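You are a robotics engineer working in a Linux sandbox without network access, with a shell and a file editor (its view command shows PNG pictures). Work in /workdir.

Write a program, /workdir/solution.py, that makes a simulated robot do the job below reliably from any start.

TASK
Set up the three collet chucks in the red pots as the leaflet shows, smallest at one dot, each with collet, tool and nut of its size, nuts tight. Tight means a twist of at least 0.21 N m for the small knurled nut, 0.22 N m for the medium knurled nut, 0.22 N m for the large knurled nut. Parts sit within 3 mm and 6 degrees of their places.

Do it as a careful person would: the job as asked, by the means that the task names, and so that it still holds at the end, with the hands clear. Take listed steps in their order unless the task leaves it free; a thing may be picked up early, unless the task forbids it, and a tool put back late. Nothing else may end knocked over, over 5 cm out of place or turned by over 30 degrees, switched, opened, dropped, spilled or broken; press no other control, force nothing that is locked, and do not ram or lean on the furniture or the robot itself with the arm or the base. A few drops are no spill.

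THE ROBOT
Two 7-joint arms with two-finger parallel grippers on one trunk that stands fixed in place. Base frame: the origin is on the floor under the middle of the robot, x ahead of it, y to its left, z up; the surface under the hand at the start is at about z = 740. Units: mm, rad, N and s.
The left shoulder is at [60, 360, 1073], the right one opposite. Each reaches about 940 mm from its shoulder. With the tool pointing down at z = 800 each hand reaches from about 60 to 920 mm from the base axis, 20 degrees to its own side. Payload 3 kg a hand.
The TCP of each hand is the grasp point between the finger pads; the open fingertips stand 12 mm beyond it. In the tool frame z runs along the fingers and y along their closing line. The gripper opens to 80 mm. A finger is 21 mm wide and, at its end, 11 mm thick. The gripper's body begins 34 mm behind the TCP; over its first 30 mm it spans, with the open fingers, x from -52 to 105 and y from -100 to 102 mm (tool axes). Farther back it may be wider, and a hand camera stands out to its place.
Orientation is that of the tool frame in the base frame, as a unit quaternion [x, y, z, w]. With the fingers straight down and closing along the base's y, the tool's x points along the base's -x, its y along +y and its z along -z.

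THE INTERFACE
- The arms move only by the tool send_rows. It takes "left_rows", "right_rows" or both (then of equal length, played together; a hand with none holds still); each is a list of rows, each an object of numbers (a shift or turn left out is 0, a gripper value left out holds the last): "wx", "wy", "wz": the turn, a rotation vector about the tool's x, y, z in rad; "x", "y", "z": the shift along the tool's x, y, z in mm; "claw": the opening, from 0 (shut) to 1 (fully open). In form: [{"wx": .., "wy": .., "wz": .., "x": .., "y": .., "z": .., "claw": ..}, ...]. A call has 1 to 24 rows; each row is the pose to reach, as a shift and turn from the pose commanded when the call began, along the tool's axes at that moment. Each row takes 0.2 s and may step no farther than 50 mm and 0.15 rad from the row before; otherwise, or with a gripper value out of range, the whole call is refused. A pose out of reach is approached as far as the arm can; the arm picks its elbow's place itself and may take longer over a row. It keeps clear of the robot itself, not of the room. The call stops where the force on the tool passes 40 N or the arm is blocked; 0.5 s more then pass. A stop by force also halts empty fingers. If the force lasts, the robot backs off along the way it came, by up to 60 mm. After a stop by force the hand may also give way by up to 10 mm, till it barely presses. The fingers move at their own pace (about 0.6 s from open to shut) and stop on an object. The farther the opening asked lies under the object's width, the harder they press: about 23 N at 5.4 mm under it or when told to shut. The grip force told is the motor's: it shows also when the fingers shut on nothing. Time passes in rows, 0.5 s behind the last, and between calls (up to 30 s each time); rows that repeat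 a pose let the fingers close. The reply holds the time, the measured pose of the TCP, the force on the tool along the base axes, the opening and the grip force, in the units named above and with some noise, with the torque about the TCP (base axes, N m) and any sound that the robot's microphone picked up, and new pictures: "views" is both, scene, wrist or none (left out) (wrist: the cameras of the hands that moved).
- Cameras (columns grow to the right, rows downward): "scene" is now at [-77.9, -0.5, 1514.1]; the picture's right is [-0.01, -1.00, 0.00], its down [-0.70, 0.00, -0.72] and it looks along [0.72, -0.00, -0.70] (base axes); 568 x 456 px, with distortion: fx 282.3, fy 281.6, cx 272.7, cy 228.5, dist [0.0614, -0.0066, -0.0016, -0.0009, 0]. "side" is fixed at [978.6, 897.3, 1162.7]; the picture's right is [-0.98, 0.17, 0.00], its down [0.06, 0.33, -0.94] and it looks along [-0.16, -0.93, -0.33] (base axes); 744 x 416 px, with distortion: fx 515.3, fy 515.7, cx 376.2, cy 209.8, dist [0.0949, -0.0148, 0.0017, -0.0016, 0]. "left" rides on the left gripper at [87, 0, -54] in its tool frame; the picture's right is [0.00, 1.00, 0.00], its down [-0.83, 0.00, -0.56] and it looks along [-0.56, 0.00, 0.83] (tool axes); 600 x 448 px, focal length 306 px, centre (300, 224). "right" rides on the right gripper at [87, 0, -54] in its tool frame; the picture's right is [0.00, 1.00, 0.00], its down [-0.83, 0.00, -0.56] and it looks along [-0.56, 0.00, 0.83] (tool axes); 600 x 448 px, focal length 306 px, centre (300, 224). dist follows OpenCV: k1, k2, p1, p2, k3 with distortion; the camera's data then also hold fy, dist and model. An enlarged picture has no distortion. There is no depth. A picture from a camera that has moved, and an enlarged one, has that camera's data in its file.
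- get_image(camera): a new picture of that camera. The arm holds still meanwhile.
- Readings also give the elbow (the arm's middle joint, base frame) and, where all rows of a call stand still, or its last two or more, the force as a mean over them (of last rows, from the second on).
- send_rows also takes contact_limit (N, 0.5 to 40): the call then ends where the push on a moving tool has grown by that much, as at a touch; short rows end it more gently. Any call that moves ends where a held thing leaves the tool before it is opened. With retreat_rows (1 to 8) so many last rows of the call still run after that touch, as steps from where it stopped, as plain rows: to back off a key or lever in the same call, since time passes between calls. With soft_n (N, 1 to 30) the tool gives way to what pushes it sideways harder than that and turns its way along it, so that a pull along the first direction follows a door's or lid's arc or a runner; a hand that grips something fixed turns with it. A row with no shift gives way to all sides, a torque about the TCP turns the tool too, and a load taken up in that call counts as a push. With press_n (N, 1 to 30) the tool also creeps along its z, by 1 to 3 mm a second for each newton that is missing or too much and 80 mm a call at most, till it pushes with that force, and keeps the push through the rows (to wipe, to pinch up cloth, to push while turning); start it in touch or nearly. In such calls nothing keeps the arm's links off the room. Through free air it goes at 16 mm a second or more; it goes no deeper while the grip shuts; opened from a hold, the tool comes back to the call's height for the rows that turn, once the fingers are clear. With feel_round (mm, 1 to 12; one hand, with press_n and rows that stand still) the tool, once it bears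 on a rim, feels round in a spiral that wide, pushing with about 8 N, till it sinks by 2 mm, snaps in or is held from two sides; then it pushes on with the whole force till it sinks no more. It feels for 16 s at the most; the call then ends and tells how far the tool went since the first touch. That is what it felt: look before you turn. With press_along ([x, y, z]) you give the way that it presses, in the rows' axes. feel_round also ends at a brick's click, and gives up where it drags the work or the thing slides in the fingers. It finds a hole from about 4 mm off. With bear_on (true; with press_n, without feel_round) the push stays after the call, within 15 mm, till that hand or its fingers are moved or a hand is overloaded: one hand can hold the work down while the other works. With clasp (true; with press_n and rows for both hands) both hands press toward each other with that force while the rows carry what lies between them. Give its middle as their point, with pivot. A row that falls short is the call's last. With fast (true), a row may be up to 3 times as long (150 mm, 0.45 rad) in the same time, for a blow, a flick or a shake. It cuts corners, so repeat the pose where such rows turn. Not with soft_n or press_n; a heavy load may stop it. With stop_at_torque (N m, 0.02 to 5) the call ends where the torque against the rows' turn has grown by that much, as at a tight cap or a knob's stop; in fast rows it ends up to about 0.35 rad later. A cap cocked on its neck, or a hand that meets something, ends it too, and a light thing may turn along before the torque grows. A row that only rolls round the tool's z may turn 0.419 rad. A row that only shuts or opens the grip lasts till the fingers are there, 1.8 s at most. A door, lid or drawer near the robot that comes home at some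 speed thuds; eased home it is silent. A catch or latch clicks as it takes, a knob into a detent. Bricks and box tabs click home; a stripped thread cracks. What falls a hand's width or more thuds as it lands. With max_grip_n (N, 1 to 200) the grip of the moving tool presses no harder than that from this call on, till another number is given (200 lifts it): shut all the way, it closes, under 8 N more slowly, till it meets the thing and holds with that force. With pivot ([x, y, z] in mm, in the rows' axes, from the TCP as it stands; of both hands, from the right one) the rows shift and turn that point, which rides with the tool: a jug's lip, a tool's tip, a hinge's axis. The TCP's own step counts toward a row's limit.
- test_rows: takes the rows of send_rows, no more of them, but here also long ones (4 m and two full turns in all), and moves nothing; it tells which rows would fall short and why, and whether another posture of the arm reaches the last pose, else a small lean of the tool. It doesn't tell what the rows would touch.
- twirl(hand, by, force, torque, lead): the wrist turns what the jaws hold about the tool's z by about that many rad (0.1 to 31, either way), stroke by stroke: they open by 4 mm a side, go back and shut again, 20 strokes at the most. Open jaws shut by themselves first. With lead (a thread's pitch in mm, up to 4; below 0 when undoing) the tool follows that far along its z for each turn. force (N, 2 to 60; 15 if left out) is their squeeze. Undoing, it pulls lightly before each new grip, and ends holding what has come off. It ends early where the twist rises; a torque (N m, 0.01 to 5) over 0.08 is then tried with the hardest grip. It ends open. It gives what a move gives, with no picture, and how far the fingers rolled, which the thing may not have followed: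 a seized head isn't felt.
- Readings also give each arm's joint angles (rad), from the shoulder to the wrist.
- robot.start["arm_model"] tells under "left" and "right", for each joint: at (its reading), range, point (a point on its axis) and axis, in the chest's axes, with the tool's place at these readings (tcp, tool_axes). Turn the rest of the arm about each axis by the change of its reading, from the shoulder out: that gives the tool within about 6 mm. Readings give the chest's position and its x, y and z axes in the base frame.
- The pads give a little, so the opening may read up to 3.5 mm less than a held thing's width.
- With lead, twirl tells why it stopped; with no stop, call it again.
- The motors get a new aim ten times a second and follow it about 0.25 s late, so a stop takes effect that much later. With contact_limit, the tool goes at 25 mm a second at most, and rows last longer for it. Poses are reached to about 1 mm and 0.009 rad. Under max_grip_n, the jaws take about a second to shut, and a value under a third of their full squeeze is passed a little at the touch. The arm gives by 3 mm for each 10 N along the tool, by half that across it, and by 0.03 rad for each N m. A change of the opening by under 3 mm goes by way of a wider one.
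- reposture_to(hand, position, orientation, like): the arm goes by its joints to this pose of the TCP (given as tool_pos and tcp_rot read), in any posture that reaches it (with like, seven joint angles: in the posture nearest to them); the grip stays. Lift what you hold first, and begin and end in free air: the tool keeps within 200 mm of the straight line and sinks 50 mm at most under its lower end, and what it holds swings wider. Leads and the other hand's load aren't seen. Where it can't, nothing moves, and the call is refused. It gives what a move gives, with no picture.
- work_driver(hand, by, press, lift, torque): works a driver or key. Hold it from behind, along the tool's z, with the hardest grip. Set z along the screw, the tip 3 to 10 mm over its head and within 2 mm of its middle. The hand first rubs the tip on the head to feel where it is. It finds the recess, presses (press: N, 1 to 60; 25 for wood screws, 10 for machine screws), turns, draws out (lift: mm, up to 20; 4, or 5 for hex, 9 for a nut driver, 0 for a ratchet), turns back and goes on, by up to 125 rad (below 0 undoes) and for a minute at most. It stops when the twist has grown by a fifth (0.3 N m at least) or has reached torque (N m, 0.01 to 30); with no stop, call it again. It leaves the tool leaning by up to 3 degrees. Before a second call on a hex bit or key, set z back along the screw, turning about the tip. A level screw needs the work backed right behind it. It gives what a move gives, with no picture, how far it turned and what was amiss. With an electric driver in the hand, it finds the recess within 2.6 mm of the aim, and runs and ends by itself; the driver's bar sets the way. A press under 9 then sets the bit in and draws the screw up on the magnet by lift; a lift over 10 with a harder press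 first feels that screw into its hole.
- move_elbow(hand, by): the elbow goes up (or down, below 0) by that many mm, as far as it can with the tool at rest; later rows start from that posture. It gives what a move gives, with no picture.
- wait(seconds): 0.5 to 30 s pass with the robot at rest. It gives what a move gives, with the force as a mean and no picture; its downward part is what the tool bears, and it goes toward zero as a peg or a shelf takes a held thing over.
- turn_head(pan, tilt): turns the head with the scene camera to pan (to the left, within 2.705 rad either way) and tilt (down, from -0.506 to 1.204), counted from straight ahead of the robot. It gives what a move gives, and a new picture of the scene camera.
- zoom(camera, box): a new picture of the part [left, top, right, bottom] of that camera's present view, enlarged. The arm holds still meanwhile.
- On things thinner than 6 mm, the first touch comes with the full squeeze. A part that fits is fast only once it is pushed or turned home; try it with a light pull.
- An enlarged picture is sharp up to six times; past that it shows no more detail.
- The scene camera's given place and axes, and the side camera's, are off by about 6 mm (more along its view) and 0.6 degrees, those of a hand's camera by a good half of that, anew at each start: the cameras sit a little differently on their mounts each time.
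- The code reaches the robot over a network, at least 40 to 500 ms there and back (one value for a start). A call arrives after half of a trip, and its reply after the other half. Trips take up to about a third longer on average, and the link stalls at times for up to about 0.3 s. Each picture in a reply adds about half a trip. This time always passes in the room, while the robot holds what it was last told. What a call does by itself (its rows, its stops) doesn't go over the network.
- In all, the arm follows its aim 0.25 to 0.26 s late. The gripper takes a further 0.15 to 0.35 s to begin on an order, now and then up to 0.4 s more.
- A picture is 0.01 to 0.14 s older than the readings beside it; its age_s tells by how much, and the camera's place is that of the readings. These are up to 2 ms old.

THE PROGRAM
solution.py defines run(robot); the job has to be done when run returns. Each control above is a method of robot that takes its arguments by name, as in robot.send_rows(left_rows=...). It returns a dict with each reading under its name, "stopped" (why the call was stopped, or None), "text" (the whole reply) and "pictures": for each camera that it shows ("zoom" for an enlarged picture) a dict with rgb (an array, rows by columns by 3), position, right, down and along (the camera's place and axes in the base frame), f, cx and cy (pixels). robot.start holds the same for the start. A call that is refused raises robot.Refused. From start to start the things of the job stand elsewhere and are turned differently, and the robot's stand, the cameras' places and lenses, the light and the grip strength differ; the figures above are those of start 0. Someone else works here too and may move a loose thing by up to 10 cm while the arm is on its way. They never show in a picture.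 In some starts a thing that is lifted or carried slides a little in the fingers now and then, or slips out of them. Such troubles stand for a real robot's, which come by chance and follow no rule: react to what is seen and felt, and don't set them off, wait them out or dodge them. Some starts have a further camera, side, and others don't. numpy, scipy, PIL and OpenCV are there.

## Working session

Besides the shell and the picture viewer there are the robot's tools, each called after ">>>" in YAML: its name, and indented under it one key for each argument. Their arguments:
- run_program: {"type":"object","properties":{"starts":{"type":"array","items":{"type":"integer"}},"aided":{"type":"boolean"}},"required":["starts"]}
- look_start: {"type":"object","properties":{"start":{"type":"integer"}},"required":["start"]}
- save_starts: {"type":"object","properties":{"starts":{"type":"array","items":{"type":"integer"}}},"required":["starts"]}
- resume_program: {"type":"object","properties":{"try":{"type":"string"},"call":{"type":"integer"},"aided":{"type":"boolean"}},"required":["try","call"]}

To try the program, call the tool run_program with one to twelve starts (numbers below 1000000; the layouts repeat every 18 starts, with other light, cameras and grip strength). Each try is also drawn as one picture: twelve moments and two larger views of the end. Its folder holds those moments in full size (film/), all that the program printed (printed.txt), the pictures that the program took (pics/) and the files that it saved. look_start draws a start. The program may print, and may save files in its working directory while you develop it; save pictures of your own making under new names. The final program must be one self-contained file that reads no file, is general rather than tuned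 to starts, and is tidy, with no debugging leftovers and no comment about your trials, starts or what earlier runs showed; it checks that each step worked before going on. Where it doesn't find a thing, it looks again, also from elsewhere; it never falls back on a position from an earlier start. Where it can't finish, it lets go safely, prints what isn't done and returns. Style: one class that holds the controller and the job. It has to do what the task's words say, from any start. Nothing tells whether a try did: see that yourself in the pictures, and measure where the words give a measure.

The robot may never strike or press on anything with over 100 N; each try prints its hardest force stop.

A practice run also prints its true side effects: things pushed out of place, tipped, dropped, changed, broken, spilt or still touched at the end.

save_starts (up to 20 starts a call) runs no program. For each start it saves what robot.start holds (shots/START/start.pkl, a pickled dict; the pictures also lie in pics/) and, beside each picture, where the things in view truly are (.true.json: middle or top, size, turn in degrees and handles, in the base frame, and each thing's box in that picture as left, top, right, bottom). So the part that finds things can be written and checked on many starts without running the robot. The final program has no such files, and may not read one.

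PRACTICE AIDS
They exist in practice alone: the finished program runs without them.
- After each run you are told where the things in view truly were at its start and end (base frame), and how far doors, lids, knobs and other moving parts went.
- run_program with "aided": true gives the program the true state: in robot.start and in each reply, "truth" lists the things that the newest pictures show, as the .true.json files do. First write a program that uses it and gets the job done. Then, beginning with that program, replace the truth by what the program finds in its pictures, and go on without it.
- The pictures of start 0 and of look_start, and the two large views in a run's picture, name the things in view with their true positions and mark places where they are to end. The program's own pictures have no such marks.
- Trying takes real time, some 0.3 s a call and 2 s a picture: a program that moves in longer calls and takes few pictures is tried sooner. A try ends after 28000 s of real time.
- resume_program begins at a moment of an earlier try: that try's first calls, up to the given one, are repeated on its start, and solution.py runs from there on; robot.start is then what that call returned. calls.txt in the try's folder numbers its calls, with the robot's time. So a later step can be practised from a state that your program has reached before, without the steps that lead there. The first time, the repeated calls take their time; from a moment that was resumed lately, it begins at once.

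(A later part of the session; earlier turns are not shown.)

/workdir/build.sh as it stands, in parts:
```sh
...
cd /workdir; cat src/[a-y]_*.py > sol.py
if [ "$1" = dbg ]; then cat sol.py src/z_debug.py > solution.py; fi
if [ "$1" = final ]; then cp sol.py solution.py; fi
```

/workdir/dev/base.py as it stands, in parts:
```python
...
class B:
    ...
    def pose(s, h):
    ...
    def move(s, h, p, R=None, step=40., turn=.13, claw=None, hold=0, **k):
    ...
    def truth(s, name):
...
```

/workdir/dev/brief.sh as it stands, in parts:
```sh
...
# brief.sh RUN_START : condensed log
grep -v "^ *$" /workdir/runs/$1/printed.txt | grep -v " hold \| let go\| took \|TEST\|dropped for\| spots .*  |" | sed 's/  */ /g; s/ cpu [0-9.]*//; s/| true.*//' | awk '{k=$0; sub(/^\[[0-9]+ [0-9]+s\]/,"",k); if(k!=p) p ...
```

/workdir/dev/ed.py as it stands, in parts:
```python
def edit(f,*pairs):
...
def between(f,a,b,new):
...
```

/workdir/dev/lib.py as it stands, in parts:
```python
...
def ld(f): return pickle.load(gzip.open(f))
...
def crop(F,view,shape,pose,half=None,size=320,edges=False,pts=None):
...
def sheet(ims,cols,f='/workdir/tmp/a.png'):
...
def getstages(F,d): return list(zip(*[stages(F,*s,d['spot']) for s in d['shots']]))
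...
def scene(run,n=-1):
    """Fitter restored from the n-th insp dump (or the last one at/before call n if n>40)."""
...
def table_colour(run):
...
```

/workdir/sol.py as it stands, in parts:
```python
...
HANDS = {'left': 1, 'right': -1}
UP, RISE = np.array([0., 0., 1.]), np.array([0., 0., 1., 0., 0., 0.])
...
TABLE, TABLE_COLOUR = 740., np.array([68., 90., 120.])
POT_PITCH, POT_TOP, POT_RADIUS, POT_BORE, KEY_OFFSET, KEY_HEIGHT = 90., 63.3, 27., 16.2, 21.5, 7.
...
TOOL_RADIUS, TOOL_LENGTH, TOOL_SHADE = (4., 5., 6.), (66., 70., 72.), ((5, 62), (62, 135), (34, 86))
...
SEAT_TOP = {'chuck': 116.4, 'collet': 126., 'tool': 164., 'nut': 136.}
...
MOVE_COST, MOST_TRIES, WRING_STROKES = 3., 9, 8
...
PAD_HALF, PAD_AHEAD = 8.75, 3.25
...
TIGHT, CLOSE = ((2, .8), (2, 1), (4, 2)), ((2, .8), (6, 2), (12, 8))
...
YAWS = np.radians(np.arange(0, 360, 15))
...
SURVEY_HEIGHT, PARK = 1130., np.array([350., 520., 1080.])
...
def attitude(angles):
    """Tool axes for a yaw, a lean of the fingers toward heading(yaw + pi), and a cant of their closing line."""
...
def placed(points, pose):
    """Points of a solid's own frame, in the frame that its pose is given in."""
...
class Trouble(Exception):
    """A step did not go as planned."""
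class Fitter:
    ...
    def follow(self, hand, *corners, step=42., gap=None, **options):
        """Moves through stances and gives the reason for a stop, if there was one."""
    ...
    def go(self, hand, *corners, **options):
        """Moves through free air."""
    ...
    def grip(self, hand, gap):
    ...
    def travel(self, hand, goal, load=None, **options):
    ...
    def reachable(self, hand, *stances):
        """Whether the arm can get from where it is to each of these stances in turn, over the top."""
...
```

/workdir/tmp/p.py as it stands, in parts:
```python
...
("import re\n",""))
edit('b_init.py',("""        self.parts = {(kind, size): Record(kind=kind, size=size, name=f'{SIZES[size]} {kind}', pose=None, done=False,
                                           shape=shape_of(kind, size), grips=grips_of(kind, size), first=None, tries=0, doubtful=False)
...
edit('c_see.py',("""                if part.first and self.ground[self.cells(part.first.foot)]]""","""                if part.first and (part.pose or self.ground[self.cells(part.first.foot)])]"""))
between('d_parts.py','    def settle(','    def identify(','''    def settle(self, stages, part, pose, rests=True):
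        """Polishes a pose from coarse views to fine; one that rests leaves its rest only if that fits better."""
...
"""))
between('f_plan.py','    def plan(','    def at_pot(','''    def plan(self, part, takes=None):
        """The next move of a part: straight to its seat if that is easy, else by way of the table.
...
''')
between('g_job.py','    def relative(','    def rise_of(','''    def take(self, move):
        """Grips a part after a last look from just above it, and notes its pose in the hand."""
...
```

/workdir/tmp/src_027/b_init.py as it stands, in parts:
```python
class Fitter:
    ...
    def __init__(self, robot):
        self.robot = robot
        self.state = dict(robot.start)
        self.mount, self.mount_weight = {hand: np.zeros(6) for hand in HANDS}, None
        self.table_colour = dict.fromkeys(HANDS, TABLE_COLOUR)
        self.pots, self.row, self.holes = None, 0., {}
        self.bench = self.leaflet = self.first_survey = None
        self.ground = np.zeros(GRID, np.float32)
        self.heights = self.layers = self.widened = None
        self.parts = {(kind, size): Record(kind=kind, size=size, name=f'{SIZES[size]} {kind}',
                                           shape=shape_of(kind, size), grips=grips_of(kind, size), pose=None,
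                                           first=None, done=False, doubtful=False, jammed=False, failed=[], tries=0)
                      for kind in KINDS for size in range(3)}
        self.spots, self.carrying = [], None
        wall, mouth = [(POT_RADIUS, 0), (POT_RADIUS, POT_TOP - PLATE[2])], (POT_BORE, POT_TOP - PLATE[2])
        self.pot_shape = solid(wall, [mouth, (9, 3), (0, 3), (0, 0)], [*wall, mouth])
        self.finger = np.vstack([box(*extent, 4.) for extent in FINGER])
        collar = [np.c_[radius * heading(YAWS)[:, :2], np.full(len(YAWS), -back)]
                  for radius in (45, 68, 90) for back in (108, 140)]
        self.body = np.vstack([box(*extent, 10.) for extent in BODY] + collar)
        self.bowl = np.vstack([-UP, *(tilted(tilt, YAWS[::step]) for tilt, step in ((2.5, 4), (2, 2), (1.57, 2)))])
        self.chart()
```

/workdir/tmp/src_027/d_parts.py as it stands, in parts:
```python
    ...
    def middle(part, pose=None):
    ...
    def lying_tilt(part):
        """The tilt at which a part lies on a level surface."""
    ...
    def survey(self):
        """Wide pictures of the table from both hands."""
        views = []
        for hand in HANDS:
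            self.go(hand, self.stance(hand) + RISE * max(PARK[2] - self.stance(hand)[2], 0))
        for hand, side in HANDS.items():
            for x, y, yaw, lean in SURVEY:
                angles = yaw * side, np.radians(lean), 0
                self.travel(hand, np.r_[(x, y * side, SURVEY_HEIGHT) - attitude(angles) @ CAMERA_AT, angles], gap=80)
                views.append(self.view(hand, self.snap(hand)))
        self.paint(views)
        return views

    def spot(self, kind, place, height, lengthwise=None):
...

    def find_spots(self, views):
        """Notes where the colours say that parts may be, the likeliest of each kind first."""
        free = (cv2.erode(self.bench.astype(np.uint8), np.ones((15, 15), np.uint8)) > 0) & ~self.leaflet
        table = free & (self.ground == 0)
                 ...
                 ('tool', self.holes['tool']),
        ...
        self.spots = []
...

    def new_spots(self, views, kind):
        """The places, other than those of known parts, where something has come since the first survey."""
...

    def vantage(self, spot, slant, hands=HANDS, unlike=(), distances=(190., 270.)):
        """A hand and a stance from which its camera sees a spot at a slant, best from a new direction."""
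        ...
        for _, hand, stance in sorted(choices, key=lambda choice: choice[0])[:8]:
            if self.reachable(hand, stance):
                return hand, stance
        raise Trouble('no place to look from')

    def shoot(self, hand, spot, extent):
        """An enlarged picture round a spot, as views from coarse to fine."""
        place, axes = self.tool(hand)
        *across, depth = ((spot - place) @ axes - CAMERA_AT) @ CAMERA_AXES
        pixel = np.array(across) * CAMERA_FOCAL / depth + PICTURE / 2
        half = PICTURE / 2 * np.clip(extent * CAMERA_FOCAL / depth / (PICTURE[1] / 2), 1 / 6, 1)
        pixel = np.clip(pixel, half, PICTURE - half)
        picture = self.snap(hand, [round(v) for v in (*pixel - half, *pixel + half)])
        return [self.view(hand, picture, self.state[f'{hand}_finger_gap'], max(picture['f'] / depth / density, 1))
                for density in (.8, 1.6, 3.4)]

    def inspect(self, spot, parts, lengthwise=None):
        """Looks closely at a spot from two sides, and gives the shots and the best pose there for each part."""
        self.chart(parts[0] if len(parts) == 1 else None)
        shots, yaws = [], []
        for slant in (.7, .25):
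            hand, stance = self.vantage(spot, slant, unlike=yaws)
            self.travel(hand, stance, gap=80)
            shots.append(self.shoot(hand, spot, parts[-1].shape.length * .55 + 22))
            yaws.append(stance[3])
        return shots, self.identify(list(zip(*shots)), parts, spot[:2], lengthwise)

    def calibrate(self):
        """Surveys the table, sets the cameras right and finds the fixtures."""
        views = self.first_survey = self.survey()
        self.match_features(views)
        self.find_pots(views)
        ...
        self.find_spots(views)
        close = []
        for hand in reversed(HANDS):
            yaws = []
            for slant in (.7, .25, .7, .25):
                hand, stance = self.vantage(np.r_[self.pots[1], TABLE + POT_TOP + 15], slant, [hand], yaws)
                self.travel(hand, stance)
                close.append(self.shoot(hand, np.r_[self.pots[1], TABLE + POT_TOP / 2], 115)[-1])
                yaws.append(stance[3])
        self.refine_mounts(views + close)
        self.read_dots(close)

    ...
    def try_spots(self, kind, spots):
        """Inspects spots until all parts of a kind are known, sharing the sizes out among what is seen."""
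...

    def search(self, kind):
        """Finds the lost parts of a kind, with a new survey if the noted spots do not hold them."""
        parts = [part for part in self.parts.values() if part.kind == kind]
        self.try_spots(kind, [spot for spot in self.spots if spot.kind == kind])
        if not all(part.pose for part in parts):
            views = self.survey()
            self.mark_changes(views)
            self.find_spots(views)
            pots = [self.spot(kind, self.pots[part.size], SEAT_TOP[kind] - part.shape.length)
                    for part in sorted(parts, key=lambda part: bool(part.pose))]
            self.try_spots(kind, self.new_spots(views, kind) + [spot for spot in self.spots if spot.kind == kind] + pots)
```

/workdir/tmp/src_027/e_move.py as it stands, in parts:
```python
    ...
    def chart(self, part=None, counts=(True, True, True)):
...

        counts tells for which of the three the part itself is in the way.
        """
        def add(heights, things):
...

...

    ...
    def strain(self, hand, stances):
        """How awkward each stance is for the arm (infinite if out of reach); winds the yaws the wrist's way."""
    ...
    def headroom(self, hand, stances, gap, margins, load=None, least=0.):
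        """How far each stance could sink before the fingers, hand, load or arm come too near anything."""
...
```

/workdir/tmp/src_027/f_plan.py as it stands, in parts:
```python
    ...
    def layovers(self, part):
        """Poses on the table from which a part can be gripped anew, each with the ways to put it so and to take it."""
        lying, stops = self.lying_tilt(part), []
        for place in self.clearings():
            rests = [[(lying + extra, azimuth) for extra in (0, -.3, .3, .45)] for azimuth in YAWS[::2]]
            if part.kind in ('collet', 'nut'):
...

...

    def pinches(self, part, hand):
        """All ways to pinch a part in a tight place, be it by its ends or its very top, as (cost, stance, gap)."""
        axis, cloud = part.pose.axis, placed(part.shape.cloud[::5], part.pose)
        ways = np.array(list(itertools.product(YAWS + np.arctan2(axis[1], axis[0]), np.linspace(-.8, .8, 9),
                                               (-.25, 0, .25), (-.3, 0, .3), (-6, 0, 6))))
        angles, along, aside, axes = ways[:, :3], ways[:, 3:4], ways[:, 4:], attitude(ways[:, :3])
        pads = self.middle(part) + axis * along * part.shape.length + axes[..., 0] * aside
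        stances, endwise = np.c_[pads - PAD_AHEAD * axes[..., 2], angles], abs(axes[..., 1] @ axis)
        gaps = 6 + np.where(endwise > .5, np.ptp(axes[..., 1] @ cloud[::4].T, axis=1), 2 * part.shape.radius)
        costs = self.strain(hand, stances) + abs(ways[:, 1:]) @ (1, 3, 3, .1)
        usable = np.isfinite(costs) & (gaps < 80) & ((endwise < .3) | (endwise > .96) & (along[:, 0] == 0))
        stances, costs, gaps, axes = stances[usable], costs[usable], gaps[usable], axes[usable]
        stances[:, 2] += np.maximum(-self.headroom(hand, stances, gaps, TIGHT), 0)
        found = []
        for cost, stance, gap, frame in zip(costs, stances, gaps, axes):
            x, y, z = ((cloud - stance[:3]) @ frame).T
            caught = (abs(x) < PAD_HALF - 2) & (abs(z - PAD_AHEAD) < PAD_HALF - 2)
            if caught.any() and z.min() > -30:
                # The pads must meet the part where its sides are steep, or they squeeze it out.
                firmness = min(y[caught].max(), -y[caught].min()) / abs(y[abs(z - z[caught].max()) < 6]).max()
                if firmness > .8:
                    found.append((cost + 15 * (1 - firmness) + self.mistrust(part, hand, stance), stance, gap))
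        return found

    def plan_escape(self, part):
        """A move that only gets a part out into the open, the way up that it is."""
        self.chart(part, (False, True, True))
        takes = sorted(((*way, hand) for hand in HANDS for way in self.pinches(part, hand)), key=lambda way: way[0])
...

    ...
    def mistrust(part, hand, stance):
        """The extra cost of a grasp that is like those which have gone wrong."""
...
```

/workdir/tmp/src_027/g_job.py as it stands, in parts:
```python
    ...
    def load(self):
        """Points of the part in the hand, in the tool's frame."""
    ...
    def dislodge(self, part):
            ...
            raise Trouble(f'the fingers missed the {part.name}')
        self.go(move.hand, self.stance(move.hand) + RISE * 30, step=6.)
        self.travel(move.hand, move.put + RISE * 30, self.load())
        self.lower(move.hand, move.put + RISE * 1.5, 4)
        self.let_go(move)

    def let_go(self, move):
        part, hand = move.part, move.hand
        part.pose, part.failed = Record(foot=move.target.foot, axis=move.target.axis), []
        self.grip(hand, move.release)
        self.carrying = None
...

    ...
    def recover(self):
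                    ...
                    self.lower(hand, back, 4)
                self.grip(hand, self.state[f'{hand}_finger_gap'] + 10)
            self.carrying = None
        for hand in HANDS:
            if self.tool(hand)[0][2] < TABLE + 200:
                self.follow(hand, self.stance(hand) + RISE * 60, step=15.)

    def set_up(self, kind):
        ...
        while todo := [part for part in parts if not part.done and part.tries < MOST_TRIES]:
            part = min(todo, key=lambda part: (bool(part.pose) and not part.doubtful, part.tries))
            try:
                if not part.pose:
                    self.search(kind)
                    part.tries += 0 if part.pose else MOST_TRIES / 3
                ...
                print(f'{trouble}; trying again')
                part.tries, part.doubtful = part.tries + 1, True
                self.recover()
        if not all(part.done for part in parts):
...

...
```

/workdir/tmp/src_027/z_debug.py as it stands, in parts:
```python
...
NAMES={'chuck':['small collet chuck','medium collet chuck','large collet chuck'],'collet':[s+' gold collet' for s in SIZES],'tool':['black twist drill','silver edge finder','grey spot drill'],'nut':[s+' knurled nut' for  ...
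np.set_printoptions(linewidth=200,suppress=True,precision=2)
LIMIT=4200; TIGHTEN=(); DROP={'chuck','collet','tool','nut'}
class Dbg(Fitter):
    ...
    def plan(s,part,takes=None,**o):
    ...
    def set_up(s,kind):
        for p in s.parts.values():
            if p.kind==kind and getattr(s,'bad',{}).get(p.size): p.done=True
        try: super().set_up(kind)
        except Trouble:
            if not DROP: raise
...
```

View /workdir/tmp/a.png

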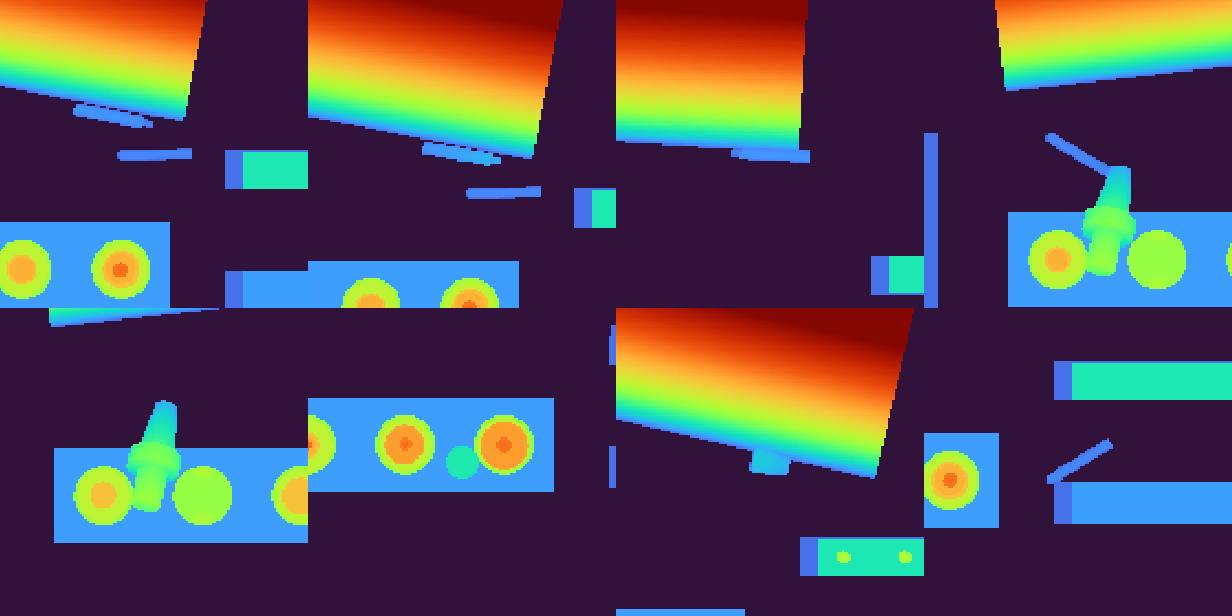

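```bash
cd /workdir/runs; ls -d 0[12]*_start* | wc -l; grep -h -c "" /dev/null; for f in 01[5-9]_start*/printed.txt 02*_start*/printed.txt; do n=$(grep -c " took " $f); echo -n "$n+"; done | sed 's/+$/\n/' | bc; grep -H "held thing left\|has left the fingers\|askew" 01[5-9]_start*/printed.txt 02*_start*/printed.txt | sed 's/printed.txt//; s/the commanded pose is now the measured//; s/send_rows stopped//; s/the held thing left the tool/LEFT/' | grep -v "did not get through" | cut -c1-150
```

```text
63
0
019_start2/:[267 450s]     in row 8 (right hand): LEFT;   [587.3, -241.8, 875.0] [-0.7, 0.6, -0.2] 0.0 
019_start2/:[606 1029s]     in row 11 (right hand): LEFT;  [520.0, -156.5, 886.1] [0.2, 0.8, -0.7] 0.0 
019_start6/:[163 344s]     in row 8 (left hand): LEFT;  o [657.0, 132.4, 922.3] [-0.1, -0.2, 0.0] 0.1 
019_start6/:[528 1096s]     in row 1 (left hand): LEFT;  o [461.2, -191.9, 799.0] [-0.3, -0.3, 0.0] 0.1 
019_start9/:[165 295s]     in row 8 (left hand): LEFT;  o [662.6, 329.7, 946.8] [-0.3, -1.4, 1.0] 0.0 
025_start12/:[184 243s]     in row 9 (left hand): LEFT;  o [721.1, 226.6, 898.3] [-0.4, 0.6, 0.8] 0.2 
025_start12/:[484 637s]     in row 10 (right hand): LEFT;  [595.3, 34.0, 937.7] [-0.2, 1.7, -0.6] 0.1 
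026_start10/:[943 1229s]     in row 2 (right hand): LEFT;   [709.2, -180.4, 834.0] [0.1, 0.3, -0.7] 0.0 
026_start10/:[1042 1378s]     in row 11 (right hand): LEFT;  [571.4, -127.1, 889.1] [-0.2, 4.2, 1.1] 0.0 
026_start10/:the small tool sits askew in the fingers; trying again
026_start14/:[673 1042s]     in row 2 (left hand): LEFT;  o [682.0, 138.2, 790.6] [0.6, -0.1, 1.0] 0.1 
026_start15/:the large collet sits askew in the fingers; trying again
026_start2/:[224 294s]     in row 8 (right hand): LEFT;   [620.7, -140.3, 868.8] [1.2, 0.6, -0.4] 0.0 
026_start2/:the large chuck has left the fingers; trying again
027_start11/:the medium chuck has left the fingers; trying again
027_start11/:[325 487s]     in row 2 (right hand): LEFT;   [581.0, 73.5, 918.5] [0.2, -0.4, 0.0] 0.0 
027_start11/:[1887 2831s]     in row 9 (left hand): LEFT;  o [516.4, -44.5, 948.3] [0.8, 0.2, -0.7] 0.0 
027_start11/:[2012 3026s]     in row 11 (left hand): LEFT;   [457.1, 18.4, 909.2] [0.4, 0.0, -0.5] 0.0 
027_start14/:[1278 1957s]     in row 8 (right hand): LEFT;   [431.5, 3.3, 759.9] [1.1, 0.3, 0.1] 0.0 
027_start6/:[491 739s]     in row 2 (right hand): LEFT;   [512.5, -269.9, 808.3] [-0.1, -0.3, 0.7] 0.0 
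027_start6/:[737 1120s]     in row 11 (right hand): LEFT;  [537.7, -212.6, 827.0] [0.6, 0.0, -0.5] 0.0 
027_start9/:[421 572s]     in row 9 (left hand): LEFT;  o [705.7, 443.6, 915.5] [-0.4, 0.3, 0.1] 0.1 
027_start9/:[653 893s]     in row 8 (right hand): LEFT;   [410.8, -29.3, 831.5] [0.0, 0.7, 0.2] 0.0 
027_start9/:[1439 1979s]     in row 1 (right hand): LEFT;   [433.0, -56.3, 786.6] [-1.4, -0.4, 0.4] 0.0 bash: bc: command not found
```

```bash
cd /workdir/dev; cat ed.py; cat > e1.py <<'E'
from ed import *
edit('d_parts.py',
("""        views = []
        for hand in HANDS:
            self.go(hand, self.stance(hand) + RISE * max(PARK[2] - self.stance(hand)[2], 0))
        for hand, side""","""        views = []
        for hand, side"""),
("""        views = self.first_survey = self.survey()
""","""        for hand in HANDS:
            self.follow(hand, self.stance(hand) + RISE * max(PARK[2] - self.stance(hand)[2], 0))
        views = self.first_survey = self.survey()
"""),
("""            if self.reachable(hand, stance):
                return hand, stance
        raise Trouble('no place to look from')
""","""            if self.reachable(hand, stance):
                return hand, stance
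        return None, None

    def look_round(self, spot, extent, slants, count, hands=HANDS, lift=0.):
        \"\"\"Up to count shots of a spot from different sides, at the first of some slants that can be had.\"\"\"
        shots, yaws = [], []
        for slant in slants:
            hand, stance = self.vantage(spot + UP * lift, slant, hands, yaws)
            if hand:
                self.travel(hand, stance, gap=80)
                shots.append(self.shoot(hand, spot, extent))
                yaws.append(stance[3])
            if len(shots) == count:
                break
        if not shots:
            raise Trouble('there is no place to look from')
        return shots
"""),
("def vantage(self, spot, slant, hands=HANDS, unlike=(), distances=(190., 270.)):","def vantage(self, spot, slant, hands, unlike, distances=(190., 270.)):"),
("""        shots, yaws = [], []
        for slant in (.7, .25):
            hand, stance = self.vantage(spot, slant, unlike=yaws)
            self.travel(hand, stance, gap=80)
            shots.append(self.shoot(hand, spot, parts[-1].shape.length * .55 + 22))
            yaws.append(stance[3])
""","""        shots = self.look_round(spot, parts[-1].shape.length * .55 + 22, (.7, .25, .45, .9), 2)
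"""),
("""        close = []
        for hand in reversed(HANDS):
            yaws = []
            for slant in (.7, .25, .7, .25):
                hand, stance = self.vantage(np.r_[self.pots[1], TABLE + POT_TOP + 15], slant, [hand], yaws)
                self.travel(hand, stance)
                close.append(self.shoot(hand, np.r_[self.pots[1], TABLE + POT_TOP / 2], 115)[-1])
                yaws.append(stance[3])
""","""        middle = np.r_[self.pots[1], TABLE + POT_TOP / 2]
        close = [shot[-1] for hand in reversed(HANDS)
                 for shot in self.look_round(middle, 115, (.7, .25) * 3, 4, [hand], POT_TOP / 2 + 15)]
"""),
("""    def find_spots(self, views):""","""    def pot_spots(self, part):
        \"\"\"The seats into which a part may have fallen, its own first.\"\"\"
        return [self.spot(part.kind, self.pots[size], SEAT_TOP[part.kind] - part.shape.length)
                for size in np.roll(range(3), -part.size)]

    def find_spots(self, views):"""),
("""    def search(self, kind):
        \"\"\"Finds the lost parts of a kind, with a new survey if the noted spots do not hold them.\"\"\"
        parts = [part for part in self.parts.values() if part.kind == kind]
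        self.try_spots(kind, [spot for spot in self.spots if spot.kind == kind])
        if not all(part.pose for part in parts):
""","""    def search(self, part):
        \"\"\"Finds a part and the lost ones of its kind, with a new survey if the noted spots do not hold it.\"\"\"
        kind = part.kind
        self.try_spots(kind, [spot for spot in self.spots if spot.kind == kind])
        if not part.pose:
"""),
("""            pots = [self.spot(kind, self.pots[part.size], SEAT_TOP[kind] - part.shape.length)
                    for part in sorted(parts, key=lambda part: bool(part.pose))]
            self.try_spots(kind, self.new_spots(views, kind) + [spot for spot in self.spots if spot.kind == kind] + pots)
""","""            noted = [spot for spot in self.spots if spot.kind == kind]
            self.try_spots(kind, self.new_spots(views, kind) + noted + self.pot_spots(part))
"""))
edit('f_plan.py',
("""        lying, stops = self.lying_tilt(part), []
""","""        lying, stops, leans = self.lying_tilt(part), [], (0, -.3, .3) if part.kind == 'nut' else (0, -.3, .3, .45)
"""),
("for extra in (0, -.3, .3, .45)]","for extra in leans]"))
edit('g_job.py',
("self.search(kind)","self.search(part)"),
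("""                self.grip(hand, self.state[f'{hand}_finger_gap'] + 10)
            self.carrying = None
""","""                self.grip(hand, self.state[f'{hand}_finger_gap'] + 10)
            self.spots += self.pot_spots(part)
            self.carrying = None
"""),
("(bool(part.pose) and not part.doubtful, part.tries))","(bool(part.pose) and not part.doubtful, part.setbacks))"),
("""                part.tries, part.doubtful = part.tries + 1, True
""","""                part.tries, part.setbacks, part.doubtful = part.tries + 1, part.setbacks + (not self.carrying), True
"""),
("""        part.pose, part.failed = Record(foot=move.target.foot, axis=move.target.axis), []
""","""        part.pose, part.failed = Record(foot=move.target.foot, axis=move.target.axis), []
"""))
edit('b_init.py',("failed=[], tries=0)","failed=[],\n                                           tries=0, setbacks=0)"))
E
python3 e1.py; grep -n "self.spots" ../src/*.py
```

```text
def edit(f,*pairs):
    f='/workdir/src/'+f; s=open(f).read()
    for a,b in pairs:
        assert s.count(a)==1,(f,a,s.count(a))
        s=s.replace(a,b)
    open(f,'w').write(s)
def between(f,a,b,new):
    f='/workdir/src/'+f; s=open(f).read(); i=s.index(a); j=s.index(b,i) if b else len(s)
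    open(f,'w').write(s[:i]+new+s[j:])
../src/b_init.py:18:        self.spots, self.carrying = [], None
../src/d_parts.py:184:        self.spots = []
../src/d_parts.py:198:        self.spots = [spot for spot in spots if not self.explained(spot)]
../src/d_parts.py:319:        self.spots = [spot for spot in self.spots if spot.kind != kind and not self.explained(spot)]
../src/d_parts.py:332:        self.try_spots(kind, [spot for spot in self.spots if spot.kind == kind])
../src/d_parts.py:337:            noted = [spot for spot in self.spots if spot.kind == kind]
../src/e_move.py:148:        rest = add(self.heights, self.spots)
../src/g_job.py:272:            self.spots += self.pot_spots(part)
```

```bash
cd /workdir/dev; cat > e1.py <<'E'
from ed import *
edit('g_job.py',("            self.spots += self.pot_spots(part)\n",""))
edit('d_parts.py',("""        self.try_spots(kind, [spot for spot in self.spots if spot.kind == kind])
        if not part.pose:""","""        self.try_spots(kind, [spot for spot in self.spots if spot.kind == kind] + self.pot_spots(part)[:1])
        if not part.pose:"""))
edit('e_move.py',("""        counts tells for which of the three the part itself is in the way.
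""","""        counts tells for which of the three the part itself is in the way. A lost part may stand in any pot.
"""),
("""        rest = add(self.heights, self.spots)
""","""        lost = [other for other in self.parts.values()
                if other.first and (other.doubtful or not other.pose) and other.tries < MOST_TRIES]
        rest = add(self.heights, self.spots + [spot for other in lost for spot in self.pot_spots(other)])
"""))
between('f_plan.py','    def pinches','    def plan_escape','''    def pinches(self, part, hand):
        """All ways to pinch a part in a tight place, be it askew, by its ends or by its top, as (cost, stance, gap)."""
        axis, cloud = part.pose.axis, placed(part.shape.cloud[::5], part.pose)
        ways = np.array(list(itertools.product(YAWS + np.arctan2(axis[1], axis[0]), np.linspace(-.8, 1, 13),
                                               (-.3, -.15, 0, .15, .3), (-.4, -.2, 0, .2, .4), (-6, 0, 6))))
        angles, along, aside, axes = ways[:, :3], ways[:, 3:4], ways[:, 4:], attitude(ways[:, :3])
        pads = self.middle(part) + axis * along * part.shape.length + axes[..., 0] * aside
        stances, skew = np.c_[pads - PAD_AHEAD * axes[..., 2], angles], np.arcsin(abs(axes[..., 1] @ axis) * .999)
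        gaps = 6 + np.minimum(2 * abs(axes[..., 1] @ cloud[::4].T - (axes[..., 1] * pads).sum(1)[:, None]).max(1),
                              2 * (part.shape.radius + (abs(aside[:, 0]) + 11) * np.sin(skew)) / np.cos(skew))
        costs = self.strain(hand, stances) + abs(ways[:, 1:]) @ (1, 3, 3, .1) + 4 * np.sin(2 * skew)
        usable = np.isfinite(costs) & (gaps < 80) & ((skew < .85) | (skew > 1.28) & (along[:, 0] == 0))
        stances, costs, gaps, axes = stances[usable], costs[usable], gaps[usable], axes[usable]
        stances[:, 2] += np.maximum(-self.headroom(hand, stances, gaps, TIGHT), 0)
        found = []
        for cost, stance, gap, frame in zip(costs, stances, gaps, axes):
            x, y, z = ((cloud - stance[:3]) @ frame).T
            band = abs(x) < PAD_HALF - 2
            caught = band & (abs(z - PAD_AHEAD) < PAD_HALF - 2)
            if caught.any() and z.min() > -30:
                # The pads must meet the part where its sides are steep, or they squeeze it out.
                firmness = min(y[caught].max(), -y[caught].min()) / abs(y[band & (abs(z - z[caught].max()) < 6)]).max()
                if firmness > .8:
                    found.append((cost + 15 * (1 - firmness) + self.mistrust(part, hand, stance), stance, gap))
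        return found

''')
E
python3 e1.py; ../build.sh;  export OMP_NUM_THREADS=1 OPENBLAS_NUM_THREADS=1; timeout 500 python3 w2.py 027_start6:1493:tool:0 027_start6:1505:tool:1 027_start14:1349:tool:1 027_start11:1654:tool:0 027_start11:522:chuck:1 027_start3:1573:nut:0 027_start1:930:collet:1 027_start1:1431:tool:0
```

```text
027_start6:1493:tool:0 [ 674.65 -120.78  743.9 ] [-0.02  1.    0.  ] 0 []
   left 1 [(5.9, array([ 674.5 , -120.82,  753.67,    0.29,   -0.05,    0.  ]), 72)] 0.6
   right 1 [(3.5, array([ 674.5 , -120.82,  753.67,    0.29,   -0.05,    0.  ]), 72)] 1.8
  escape right [ 674.5  -120.82  753.67    0.29   -0.05    0.  ] [437.84  95.95 753.66   0.29  -0.05   0.  ] 71.58224840442313
027_start6:1505:tool:1 [709.45 -83.58 748.32] [-0.17 -0.98  0.1 ] 0 []
   left 0 [] 0.6
   right 0 [] 1.7
   no way was found to grip the medium tool
027_start14:1349:tool:1 [ 768.84 -143.29  744.9 ] [0.05 1.   0.  ] 0 []
   left 0 [] 0.1
   right 0 [] 1.2
   no way was found to grip the medium tool
027_start11:1654:tool:0 [615.73 120.86 743.9 ] [0.51 0.86 0.  ] 0 []
   left 2 [(4.5, array([616.01, 121.02, 753.64,   0.51,   0.1 ,   0.  ]), 28)] 1.3
   right 2 [(5.5, array([616.01, 121.02, 753.64,   0.51,   0.1 ,   0.  ]), 28)] 2.1
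  escape left [616.01 121.02 753.64   0.51   0.1    0.  ] [388.32  10.   753.64  -0.01   0.1    0.  ] 27.68844375240566
027_start11:522:chuck:1 [550.07  93.26 774.21] [-0.87  0.18  0.46] 0 []
   left 99 [(0.5, array([568.67,  89.41, 767.95,  -0.2 ,   0.25,   0.  ]), 52)] 1.2
   right 98 [(0.5, array([568.67,  89.41, 767.95,  -0.2 ,   0.25,   0.  ]), 52)] 2.2
  escape left [568.67  89.41 767.95  -0.2    0.25   0.  ] [406.03  15.96 768.38   0.32   0.25   0.  ] 51.9872014641154
027_start3:1573:nut:0 [604.18 -52.1  761.32] [-0.02  0.01  1.  ] 0 []
   left 0 [] 1.7
   right 0 [] 3.7
   no way was found to grip the small nut
027_start1:930:collet:1 [ 846.42 -108.2   749.68] [0.2  0.97 0.15] 0 []
   left 0 [] 0.1
   right 1 [(5.4, array([ 839.81, -106.84,  759.39,   -0.2 ,   -0.35,    0.  ]), 40)] 0.4
  escape right [ 839.81 -106.84  759.39   -0.2    -0.35    0.  ] [531.59 155.87 759.39   0.32  -0.35   0.  ] 39.868519447091074
027_start1:1431:tool:0 [ 686.58 -157.27  743.9 ] [-0.53  0.85  0.  ] 0 []
   left 0 [] 0.4
   right 68 [(0.8, array([ 693.68, -168.79,  753.64,   -1.02,    0.1 ,    0.  ]), 14)] 1.7
  escape right [ 693.68 -168.79  753.64   -1.02    0.1     0.  ] [551.52  58.39 753.64   0.03   0.1    0.  ] 13.769302114875131
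```

```bash
cd /workdir/dev; cat > e1.py <<'E'
from ed import *
edit('g_job.py',("""        self.go(move.hand, self.stance(move.hand) + RISE * 30, step=6.)
        self.travel(move.hand, move.put + RISE * 30, self.load())
""","""        lift = RISE * (30 + part.shape.length * (part.kind == 'chuck'))
        self.go(move.hand, self.stance(move.hand) + lift, step=6.)
        self.travel(move.hand, move.put + lift, self.load())
"""))
edit('z_debug.py',("""            if p.kind==kind and getattr(s,'bad',{}).get(p.size): p.done=True
""","""            if p.kind==kind and getattr(s,'bad',{}).get(p.size):
                p.done=True; p.pose=Record(foot=np.array(s.truth[NAMES[kind][p.size]]['centre'])-UP*p.shape.length/2,axis=UP)
"""),("LIMIT=4200; TIGHTEN=(); DROP={'chuck','collet','tool','nut'}","LIMIT=3600; TIGHTEN=(0,1,2); DROP={}"))
E
python3 e1.py; ../build.sh dbg;  export OMP_NUM_THREADS=1 OPENBLAS_NUM_THREADS=1; cat > x1.py <<'E'
from lib import *
for run,n,size in (('027_start1',1745,2),('027_start3',1486,1)):
    F,d=scene(run,n); p=F.parts['nut',size]; p.pose=d['fits'][0]; p.pose.slots=None; F.spots=[]
    m=F.plan(p); print(m and (m.hand,m.key,m.take,m.put,m.cost,np.degrees(np.arccos(m.target.axis[2]))))
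    for size in range(3):
        q=F.parts['nut',size]; 
        if q is p: continue
        keep=p.pose; q.pose,p.pose=keep,None; p.first=None; F.parts['collet',size].pose=F.parts['chuck',size].pose
        m=F.plan(q); print('  ',size,m and (m.hand,m.key,m.take,m.put,m.cost,np.degrees(np.arccos(m.target.axis[2])))); p.pose=keep; q.pose=None; q.first=None
E
timeout 300 python3 x1.py; timeout 250 python3 v6.py '027_start[39]' chuck collet tool nut | tail -30
```

```text
('right', ('right', 1, -125, None), array([529.92, -55.81, 760.51,   1.57,   0.96,   0.  ]), array([538.86, -64.5 , 765.66,   2.62,  -0.31,   0.  ]), np.float64(14.822899007143006), np.float64(107.1887338539247))
   0 ('right', ('right', 1, 155, None), array([530.28, -59.79, 755.48,   1.83,  -0.44,  -0.  ]), array([535.91, -62.8 , 758.06,   2.62,   0.83,   0.  ]), np.float64(15.003345593872389), np.float64(107.1887338539247))
   1 ('left', ('left', 1, -125, None), array([528.59, -60.77, 760.51,  -2.09,   0.96,   0.  ]), array([538.5 , -63.14, 761.84,  -2.09,  -0.31,   0.  ]), np.float64(15.550547181703173), np.float64(107.1887338539247))
('left', ('left', 1, 155, None), array([476.35, -11.36, 755.48,  -1.57,  -0.44,   0.  ]), array([ 488.8 , -116.09,  760.92,   -2.09,    0.83,    0.  ]), np.float64(18.243547343803147), np.float64(107.1887338539247))
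   0 ('left', ('left', 1, 155, None), array([476.35, -11.36, 755.48,  -1.57,  -0.44,   0.  ]), array([ 487.91, -115.2 ,  758.06,   -2.62,    0.83,    0.  ]), np.float64(17.046093429525946), np.float64(107.1887338539247))
   2 ('left', ('left', 1, 155, None), array([476.35, -11.36, 755.48,  -1.57,  -0.44,   0.  ]), array([ 488.8 , -116.09,  764.75,   -2.09,    0.83,    0.  ]), np.float64(16.39891235022662), np.float64(107.1887338539247))
027_start3/d0751 large collet m 0.65 err 1.9 tilt 109/107 moved 2.3 0.020 0.0s [-8.  8.]
027_start3/d1425 large nut m 0.27 err 0.5 tilt 0/0 moved 1.0 0.001 0.0s [-8.  8.]
027_start9/d0532 medium chuck m 0.47 err 0.7 tilt 0/0 moved 4.7 0.004 0.1s [-8.  8.]
027_start9/d0569 large chuck m 0.45 err 1.3 tilt 62/63 moved 43.5 0.494 0.1s [-8. 64.]
027_start9/d0575 large chuck m 0.37 err 9.6 tilt 5/8 moved 7.6 0.087 0.0s [-8.  8.]
027_start9/d0578 large chuck m 0.38 err 9.2 tilt 0/12 moved 0.8 0.002 0.0s [-8.  8.]
027_start9/d0586 large chuck m 0.39 err 9.9 tilt 0/13 moved 0.4 0.003 0.0s [-8.  8.]
027_start9/d0594 large chuck m 0.39 err 10.0 tilt 0/13 moved 0.6 0.002 0.0s [-8.  8.]
027_start9/d0681 large chuck m 0.52 err 2.6 tilt 63/64 moved 18.1 0.201 0.1s [-8. 64.]
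027_start9/d0687 large chuck m 0.37 err 4.8 tilt 1/5 moved 1.4 0.010 0.0s [-8.  8.]
027_start9/d0990 small collet m 0.50 err 0.8 tilt 2/2 moved 1.6 0.044 0.0s [-8.  8.]
027_start9/d1026 medium collet m 0.47 err 0.6 tilt 1/0 moved 4.6 0.017 0.0s [-8.  8.]
027_start9/d1373 small tool m 0.45 err 1.7 tilt 107/73 moved 0.6 0.000 0.0s [0. 0.]
027_start9/d1406 medium tool m 0.48 err 2.3 tilt 0/0 moved 1.3 0.000 0.0s [0. 0.]
chuck 20 [0.37 0.37 0.38 0.39 0.39 0.39 0.4  0.42] 0.4429034110042259
collet 8 [0.46 0.47 0.47 0.49 0.5  0.53 0.61 0.65] 0.4935477429149489
tool 6 [0.45 0.47 0.48 0.62 0.72 0.75] 0.5509355414313691
nut 6 [0.27 0.37 0.39 0.4  0.4  0.42] 0.39618564203583295
```

```bash
cd /workdir; grep -v "^ *$" runs/027_start9/printed.txt | sed 's/  */ /g; s/ cpu [0-9.]*//; s/| true.*//' | awk -F'[][ ]' '($2>=555 && $2<=720)||($2>=1335 && $2<=1445)' | grep -v "TEST" | cut -c1-200
```

```text
[557 768s] PLAN large chuck right (0, 70, None) [ 462.62 -173.43 766.1 0.01 -0.34 -0.28] [570.92 6.9 847.11 -1.31 1.22 0. ] 56 48 cost 9.9
[566 782s] took 31.8 21.2 N
[569 786s] hold [ 498. -173. 854.] t89 m0.00 E[ 4. 5.6 17.6] tt63 | seen [ 493. -178. 837.] t62 m0.45 E[-0.8 0.8 0.7] tt63
[570 786s] REPLAN large chuck right (0, 40, None) [ 463.1 -172.9 856.4 0.01 -0.34 -0.28] [571.94 8.81 848.49 -0.52 0.7 0. ] 56 48 cost 4.4
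[575 793s] hold [571. 8. 880.] t0 m0.00 E[ 5.8 -2.7 1.7] tt8 | seen [573. 7. 879.] t5 m0.38 E[ 8.4 -4.3 1.4] tt8
[578 796s] hold [569. 11. 880.] t0 m0.00 E[ 7.4 -4.3 -0.1] tt12 | seen [570. 10. 880.] t0 m0.38 E[ 7.8 -4.8 -0.3] tt12
[586 802s] hold [570. 9. 880.] t0 m0.00 E[ 8.9 -5.2 -0.1] tt13 | seen [570. 9. 880.] t0 m0.39 E[ 8.6 -4.9 0. ] tt13
[594 809s] hold [570. 10. 879.] t0 m0.00 E[ 9. -4.6 -0.1] tt13 | seen [570. 11. 879.] t0 m0.38 E[ 8.9 -4.4 0.4] tt13
[615 835s] = large chuck [ 474. -175. 762.] t74 m0.45 E[ 0.7 -0.4 0.2] tt74
[616 835s] ESCAPE large chuck right [ 468.14 -174.18 767.13 2.92 -0.4 0. ] [439.24 -36.28 767.13 2.92 -0.4 0. ] 52
[624 846s] took 45.8 21.0 N
[629 854s] let go [439. -36.2 767.1 2.92 -0.4 -0. ]
[642 869s] = large chuck [445. -37. 762.] t74 m0.44 E[ 0.6 -0.3 0.2] tt74
[643 869s] PLAN large chuck right (0, -35, None) [410.86 -29.28 773.74 2.95 0.69 0.13] [571.93 9.37 848.66 2.88 -0.61 0. ] 52 48 cost 6.7
[652 891s] took 31.7 21.3 N
[653 893s] send_rows stopped in row 8 (right hand): the held thing left the tool; the commanded pose is now the measured [410.8, -29.3, 831.5] [0.0, 0.7, 0.2] 0.0 
[665 907s] = large chuck [442. -40. 762.] t74 m0.45 E[ 0.6 -0.1 0.2] tt74
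[668 920s] PLAN large chuck left (0, 70, None) [409.69 -32.29 774.49 -0.24 -0.08 0. ] [568.61 7.21 847.11 -2.09 1.22 0. ] 48 48 cost 7.6
[678 935s] took 31.8 20.8 N
[681 939s] hold [441. -39. 852.] t74 m0.00 E[ 2.4 -0.4 6.7] tt64 | seen [437. -38. 845.] t63 m0.52 E[-2.3 1.1 0.5] tt64
[682 939s] REPLAN large chuck left (0, 60, None) [408.8 -31.4 864.1 -0.24 -0.07 0. ] [569.41 7.13 847.62 -1.83 1.05 0. ] 48 48 cost 5.3
[687 948s] hold [570. 10. 881.] t0 m0.00 E[-0.8 -3.5 3.6] tt5 | seen [570. 10. 880.] t1 m0.36 E[-1. -3.8 2.5] tt5
[692 954s] let go [568.7 6.1 849.2 -1.83 1.02 0. ]
[705 970s] = large chuck [570. 11. 813.] t0 m0.43 E[ 0.1 -0.5 -0.3] tt0 sl 24/24
[706 970s] PLAN large chuck left (0, 0, 1) [570.03 10.53 849.7 0.67 -0. 0. ] [570.13 9.85 842.25 0.26 -0. 0. ] 48 48 cost 0.3
[714 981s] took 31.8 20.9 N
[718 987s] let go [570.7 9.5 842.6 0.26 -0. 0. ]
[1339 1817s] hold [571. 10. 922.] t0 m0.00 E[ 0.1 -0. -0.3] tt0 | seen [572. 10. 922.] t0 m0.62 E[ 1.1 -0.2 -0.2] tt0
[1343 1822s] let go [570.6 10.2 888.8 0. -0. -0. ]
[1356 1837s] = large tool [571. 10. 868.] t0 m0.53 E[-0.3 -0.1 0. ] tt0
[1358 1846s] PLAN small tool left (1, -100, None) [ 602.93 -161.3 754.18 -0.79 -0.17 0. ] [442.2 -74.35 755.99 -1.05 0.13 -0. ] 24 24 cost 13.4
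[1368 1862s] took 7.2 21.4 N
[1373 1868s] hold [441. -74. 794.] t107 m0.00 E[ 0.2 -1.2 -0.4] tt73 | seen [442. -74. 794.] t107 m0.44 E[ 0.8 -1.5 -0.2] tt73
[1375 1872s] let go [444. -75.7 762.8 -1.04 0.13 -0. ]
[1389 1888s] = small tool [442. -72. 744.] t90 m0.65 E[-0.3 0.5 -0.1] tt90
[1392 1898s] PLAN medium tool right (0, 70, None) [678.77 -41.65 755.12 2.29 -0.34 -0. ] [568.02 101.43 887.11 2.62 1.22 -0. ] 26 26 cost 5.5
[1401 1912s] took 8.7 20.8 N
[1406 1918s] hold [570. 100. 921.] t0 m0.00 E[-1. 1.1 1.2] tt0 | seen [571. 100. 922.] t0 m0.49 E[-0.4 0.5 2.2] tt0
[1412 1943s] send_rows None [560.2, 106.2, 886.1] [1.7, -2.5, 3.9] 8.5 
[1413 1944s] let go [559.7 106.4 885.8 2.61 1.23 0. ]
[1426 1961s] = medium tool [570. 100. 869.] t0 m0.52 E[0.6 0.3 0. ] tt0
[1427 1961s] PLAN small tool right (0, -45, None) [432.95 -56.58 755.65 2.1 0.79 0. ] [567.52 190.24 888.3 -0.26 -0.79 0. ] 24 24 cost 6.4
[1437 1977s] took 6.6 20.8 N
[1439 1979s] send_rows stopped in row 1 (right hand): the held thing left the tool; the commanded pose is now the measured [433.0, -56.3, 786.6] [-1.4, -0.4, 0.4] 0.0 
```

```bash
cd /workdir/dev; cat v6.py; grep "small tool" ../runs/027_start9/printed.txt | tail -5 | cut -c1-200; export OMP_NUM_THREADS=1 OPENBLAS_NUM_THREADS=1; cat > x1.py <<'E'
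from lib import *
for f in sorted(glob.glob('/workdir/runs/02[67]_*/d*_insp.pkl.gz')):
    d=ld(f)
    for k,p in zip(d['keys'],d['fits']):
        if k[0]=='tool' and p is not None and abs(p.axis[2])<.5:
            t=d['truth'][NAMES['tool'][k[1]]]; c=p.foot+p.axis*TOOL_LENGTH[k[1]]/2
            if np.linalg.norm(c-t['centre'])<8: 
                print(f[14:-12],k[1],round(p.match,2),round(np.degrees(np.arctan2(p.axis[1],p.axis[0]))),{a:b for a,b in t.items() if a in('yaw','tilt','axis')})
print(t)
E
timeout 550 python3 x1.py | awk '{k=$1; sub(/\/.*/,"",k); k=k $2 int($4/8); if(k!=p) print; p=k}' | tail -50
```

```text
from lib import *
res={}
for F,d,part,shot in holds(sys.argv[1]):
    if part.kind not in sys.argv[2:]: continue
    pose=d['fits'][0]; place,axes=d['tool']; h=((place+axes[:,2]*PAD_AHEAD)-pose.foot)@pose.axis
    g=min(part.grips,key=lambda g:abs(g[0]-h)); t0=time.time(); hand=shot[0].hand
    F.state=d['state']; hold=Record(foot=(pose.foot-place)@axes,axis=pose.axis@axes)
    move=Record(part=part,hand=hand,grip=g,take=F.stance(hand)); sw=F.swings(move,hold)
    s=F.fit_hold(shot,part,pose,pose.foot+pose.axis*g[0],axes[:,1],sw); t=d['truth'][NAMES[part.kind][part.size]]
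    e=np.linalg.norm(s.foot+s.axis*part.shape.length/2-t['centre']); tilt=np.degrees(np.arccos(s.axis[2].clip(-1,1)))
    res.setdefault(part.kind,[]).append(s.match)
    if e>1.8 or abs(tilt-t['tilt'])>2.5 or s.match<.28 or np.linalg.norm(s.foot-pose.foot)>2.2 or np.linalg.norm(s.axis-pose.axis)>.035: print(d['name'],part.name,f'm {s.match:.2f} err {e:.1f} tilt {tilt:.0f}/{t["tilt"]} moved {np.linalg.norm(s.foot-pose.foot):.1f} {np.linalg.norm(s.axis-pose.axis):.3f} {time.time()-t0:.1f}s',np.degrees(sw[[0,-1]]))
for k,v in res.items(): print(k,len(v),np.sort(v)[:8],np.median(v))
[1389 1888s]  = small tool [442. -72. 744.] t90 m0.65 E[-0.3  0.5 -0.1] tt90
[1427 1961s] PLAN small tool right (0, -45, None) [432.95 -56.58 755.65   2.1    0.79   0.  ] [567.52 190.24 888.3   -0.26  -0.79   0.  ] 24 24 cost 6.4 cpu 0.8
[1451 1994s]  = small tool [440. -72. 745.] t90 m0.60 E[0.3 0.5 0.9] tt90
[1452 1994s] PLAN small tool right (0, -45, None) [431.57 -56.61 755.63   2.1    0.79  -0.  ] [567.52 190.24 888.3   -0.26  -0.79   0.  ] 24 24 cost 8.8 cpu 4.4
[1486 2059s]  = small tool [570. 190. 871.] t0 m0.39 E[-0.4 -0.2  0. ] tt0
026_start10/d0892 1 0.43 17 {'yaw': -72.0, 'tilt': 90}
026_start10/d0997 1 0.47 -29 {'yaw': -120.0, 'tilt': 90}
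026_start10/d1411 1 0.35 22 {'yaw': 115.0, 'tilt': 82}
026_start10/d1667 1 0.43 -160 {'yaw': 110.0, 'tilt': 90}
026_start14/d1079 1 0.42 50 {'yaw': -40.0, 'tilt': 90}
026_start14/d1870 2 0.39 81 {'yaw': -9.0, 'tilt': 90}
026_start14/d1970 2 0.35 -154 {'yaw': -61.0, 'tilt': 90}
026_start7/d0943 1 0.47 -42 {'yaw': -132.0, 'tilt': 90}
026_start7/d1039 2 0.39 159 {'yaw': -113.0, 'tilt': 103}
026_start7/d1084 1 0.43 -120 {'yaw': 150.0, 'tilt': 90}
026_start7/d1180 2 0.32 28 {'yaw': -60.0, 'tilt': 90}
026_start7/d1234 2 0.38 150 {'yaw': 59.0, 'tilt': 90}
027_start1/d1254 0 0.61 122 {'yaw': 32.0, 'tilt': 90}
027_start11/d1483 0 0.7 59 {'yaw': 149.0, 'tilt': 90}
027_start11/d1576 2 0.53 73 {'yaw': 163.0, 'tilt': 90}
027_start11/d1606 2 0.52 133 {'yaw': 43.0, 'tilt': 90}
027_start11/d1654 0 0.4 59 {'yaw': 149.0, 'tilt': 90}
027_start14/d1138 0 0.62 50 {'yaw': -40.0, 'tilt': 90}
027_start14/d1231 1 0.49 87 {'yaw': 177.0, 'tilt': 90}
027_start14/d1291 0 0.7 122 {'yaw': -148.0, 'tilt': 90}
027_start14/d1304 1 0.51 87 {'yaw': 177.0, 'tilt': 90}
027_start14/d1379 1 0.45 88 {'yaw': 177.0, 'tilt': 90}
027_start14/d1389 1 0.5 87 {'yaw': 177.0, 'tilt': 90}
027_start14/d1399 1 0.45 88 {'yaw': 177.0, 'tilt': 90}
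027_start6/d1100 0 0.53 88 {'yaw': -2.0, 'tilt': 90}
027_start6/d1194 1 0.51 -101 {'yaw': 169.0, 'tilt': 90}
027_start6/d1297 0 0.64 91 {'yaw': 1.0, 'tilt': 90}
027_start6/d1505 1 0.49 -100 {'yaw': 169.0, 'tilt': 90}
027_start6/d1515 0 0.65 91 {'yaw': 1.0, 'tilt': 90}
027_start6/d1526 1 0.49 -101 {'yaw': 169.0, 'tilt': 90}
027_start6/d1536 0 0.64 91 {'yaw': 1.0, 'tilt': 90}
027_start6/d1549 1 0.54 -101 {'yaw': 169.0, 'tilt': 90}
027_start6/d1559 0 0.61 91 {'yaw': 1.0, 'tilt': 90}
027_start6/d1570 1 0.52 -101 {'yaw': 169.0, 'tilt': 90}
027_start6/d1580 0 0.67 91 {'yaw': 1.0, 'tilt': 90}
027_start6/d1591 1 0.55 -101 {'yaw': 169.0, 'tilt': 90}
027_start6/d1601 0 0.67 91 {'yaw': 1.0, 'tilt': 90}
027_start6/d1614 1 0.53 -101 {'yaw': 169.0, 'tilt': 90}
027_start6/d1625 0 0.58 91 {'yaw': 1.0, 'tilt': 90}
027_start6/d1638 1 0.53 -101 {'yaw': 169.0, 'tilt': 90}
027_start9/d1232 0 0.49 -45 {'yaw': -135.0, 'tilt': 90}
027_start9/d1325 1 0.57 -49 {'yaw': 41.0, 'tilt': 90}
027_start9/d1389 0 0.65 120 {'yaw': -150.0, 'tilt': 90}
{'name': 'black twist drill', 'centre': [440.0, -72.0, 744.0], 'size': [8.0, 8.0, 66.0], 'yaw': 30.0, 'tilt': 90, 'foot_top_z': [739.0, 749.0]}
```

```bash
cd /workdir/dev; export OMP_NUM_THREADS=1 OPENBLAS_NUM_THREADS=1; cat > x1.py <<'E'
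from lib import *
ims=[]
for spec in sys.argv[1:]:
    run,n=spec.split(':'); F,d=scene(run,int(n)); F.table_colour=table_colour(run)
    k,p=max(((k,p) for k,p in zip(d['keys'],d['fits']) if p),key=lambda x:x[1].merit); part=F.parts[k]
    for v in getstages(F,d)[2]:
        im=crop(F,v,part.shape,p,half=44,size=310,pts=np.array([p.foot+p.axis*(part.shape.length+3)])); cv2.putText(im,spec[4:]+f' s{k[1]}',(3,12),0,.4,(255,255,255)); ims.append(im)
sheet(ims,4)
E
timeout 550 python3 x1.py 027_start9:1232 027_start9:1389 027_start14:1138 027_start11:1576 026_start14:1870 027_start9:1325
```

```text
(no output)
```

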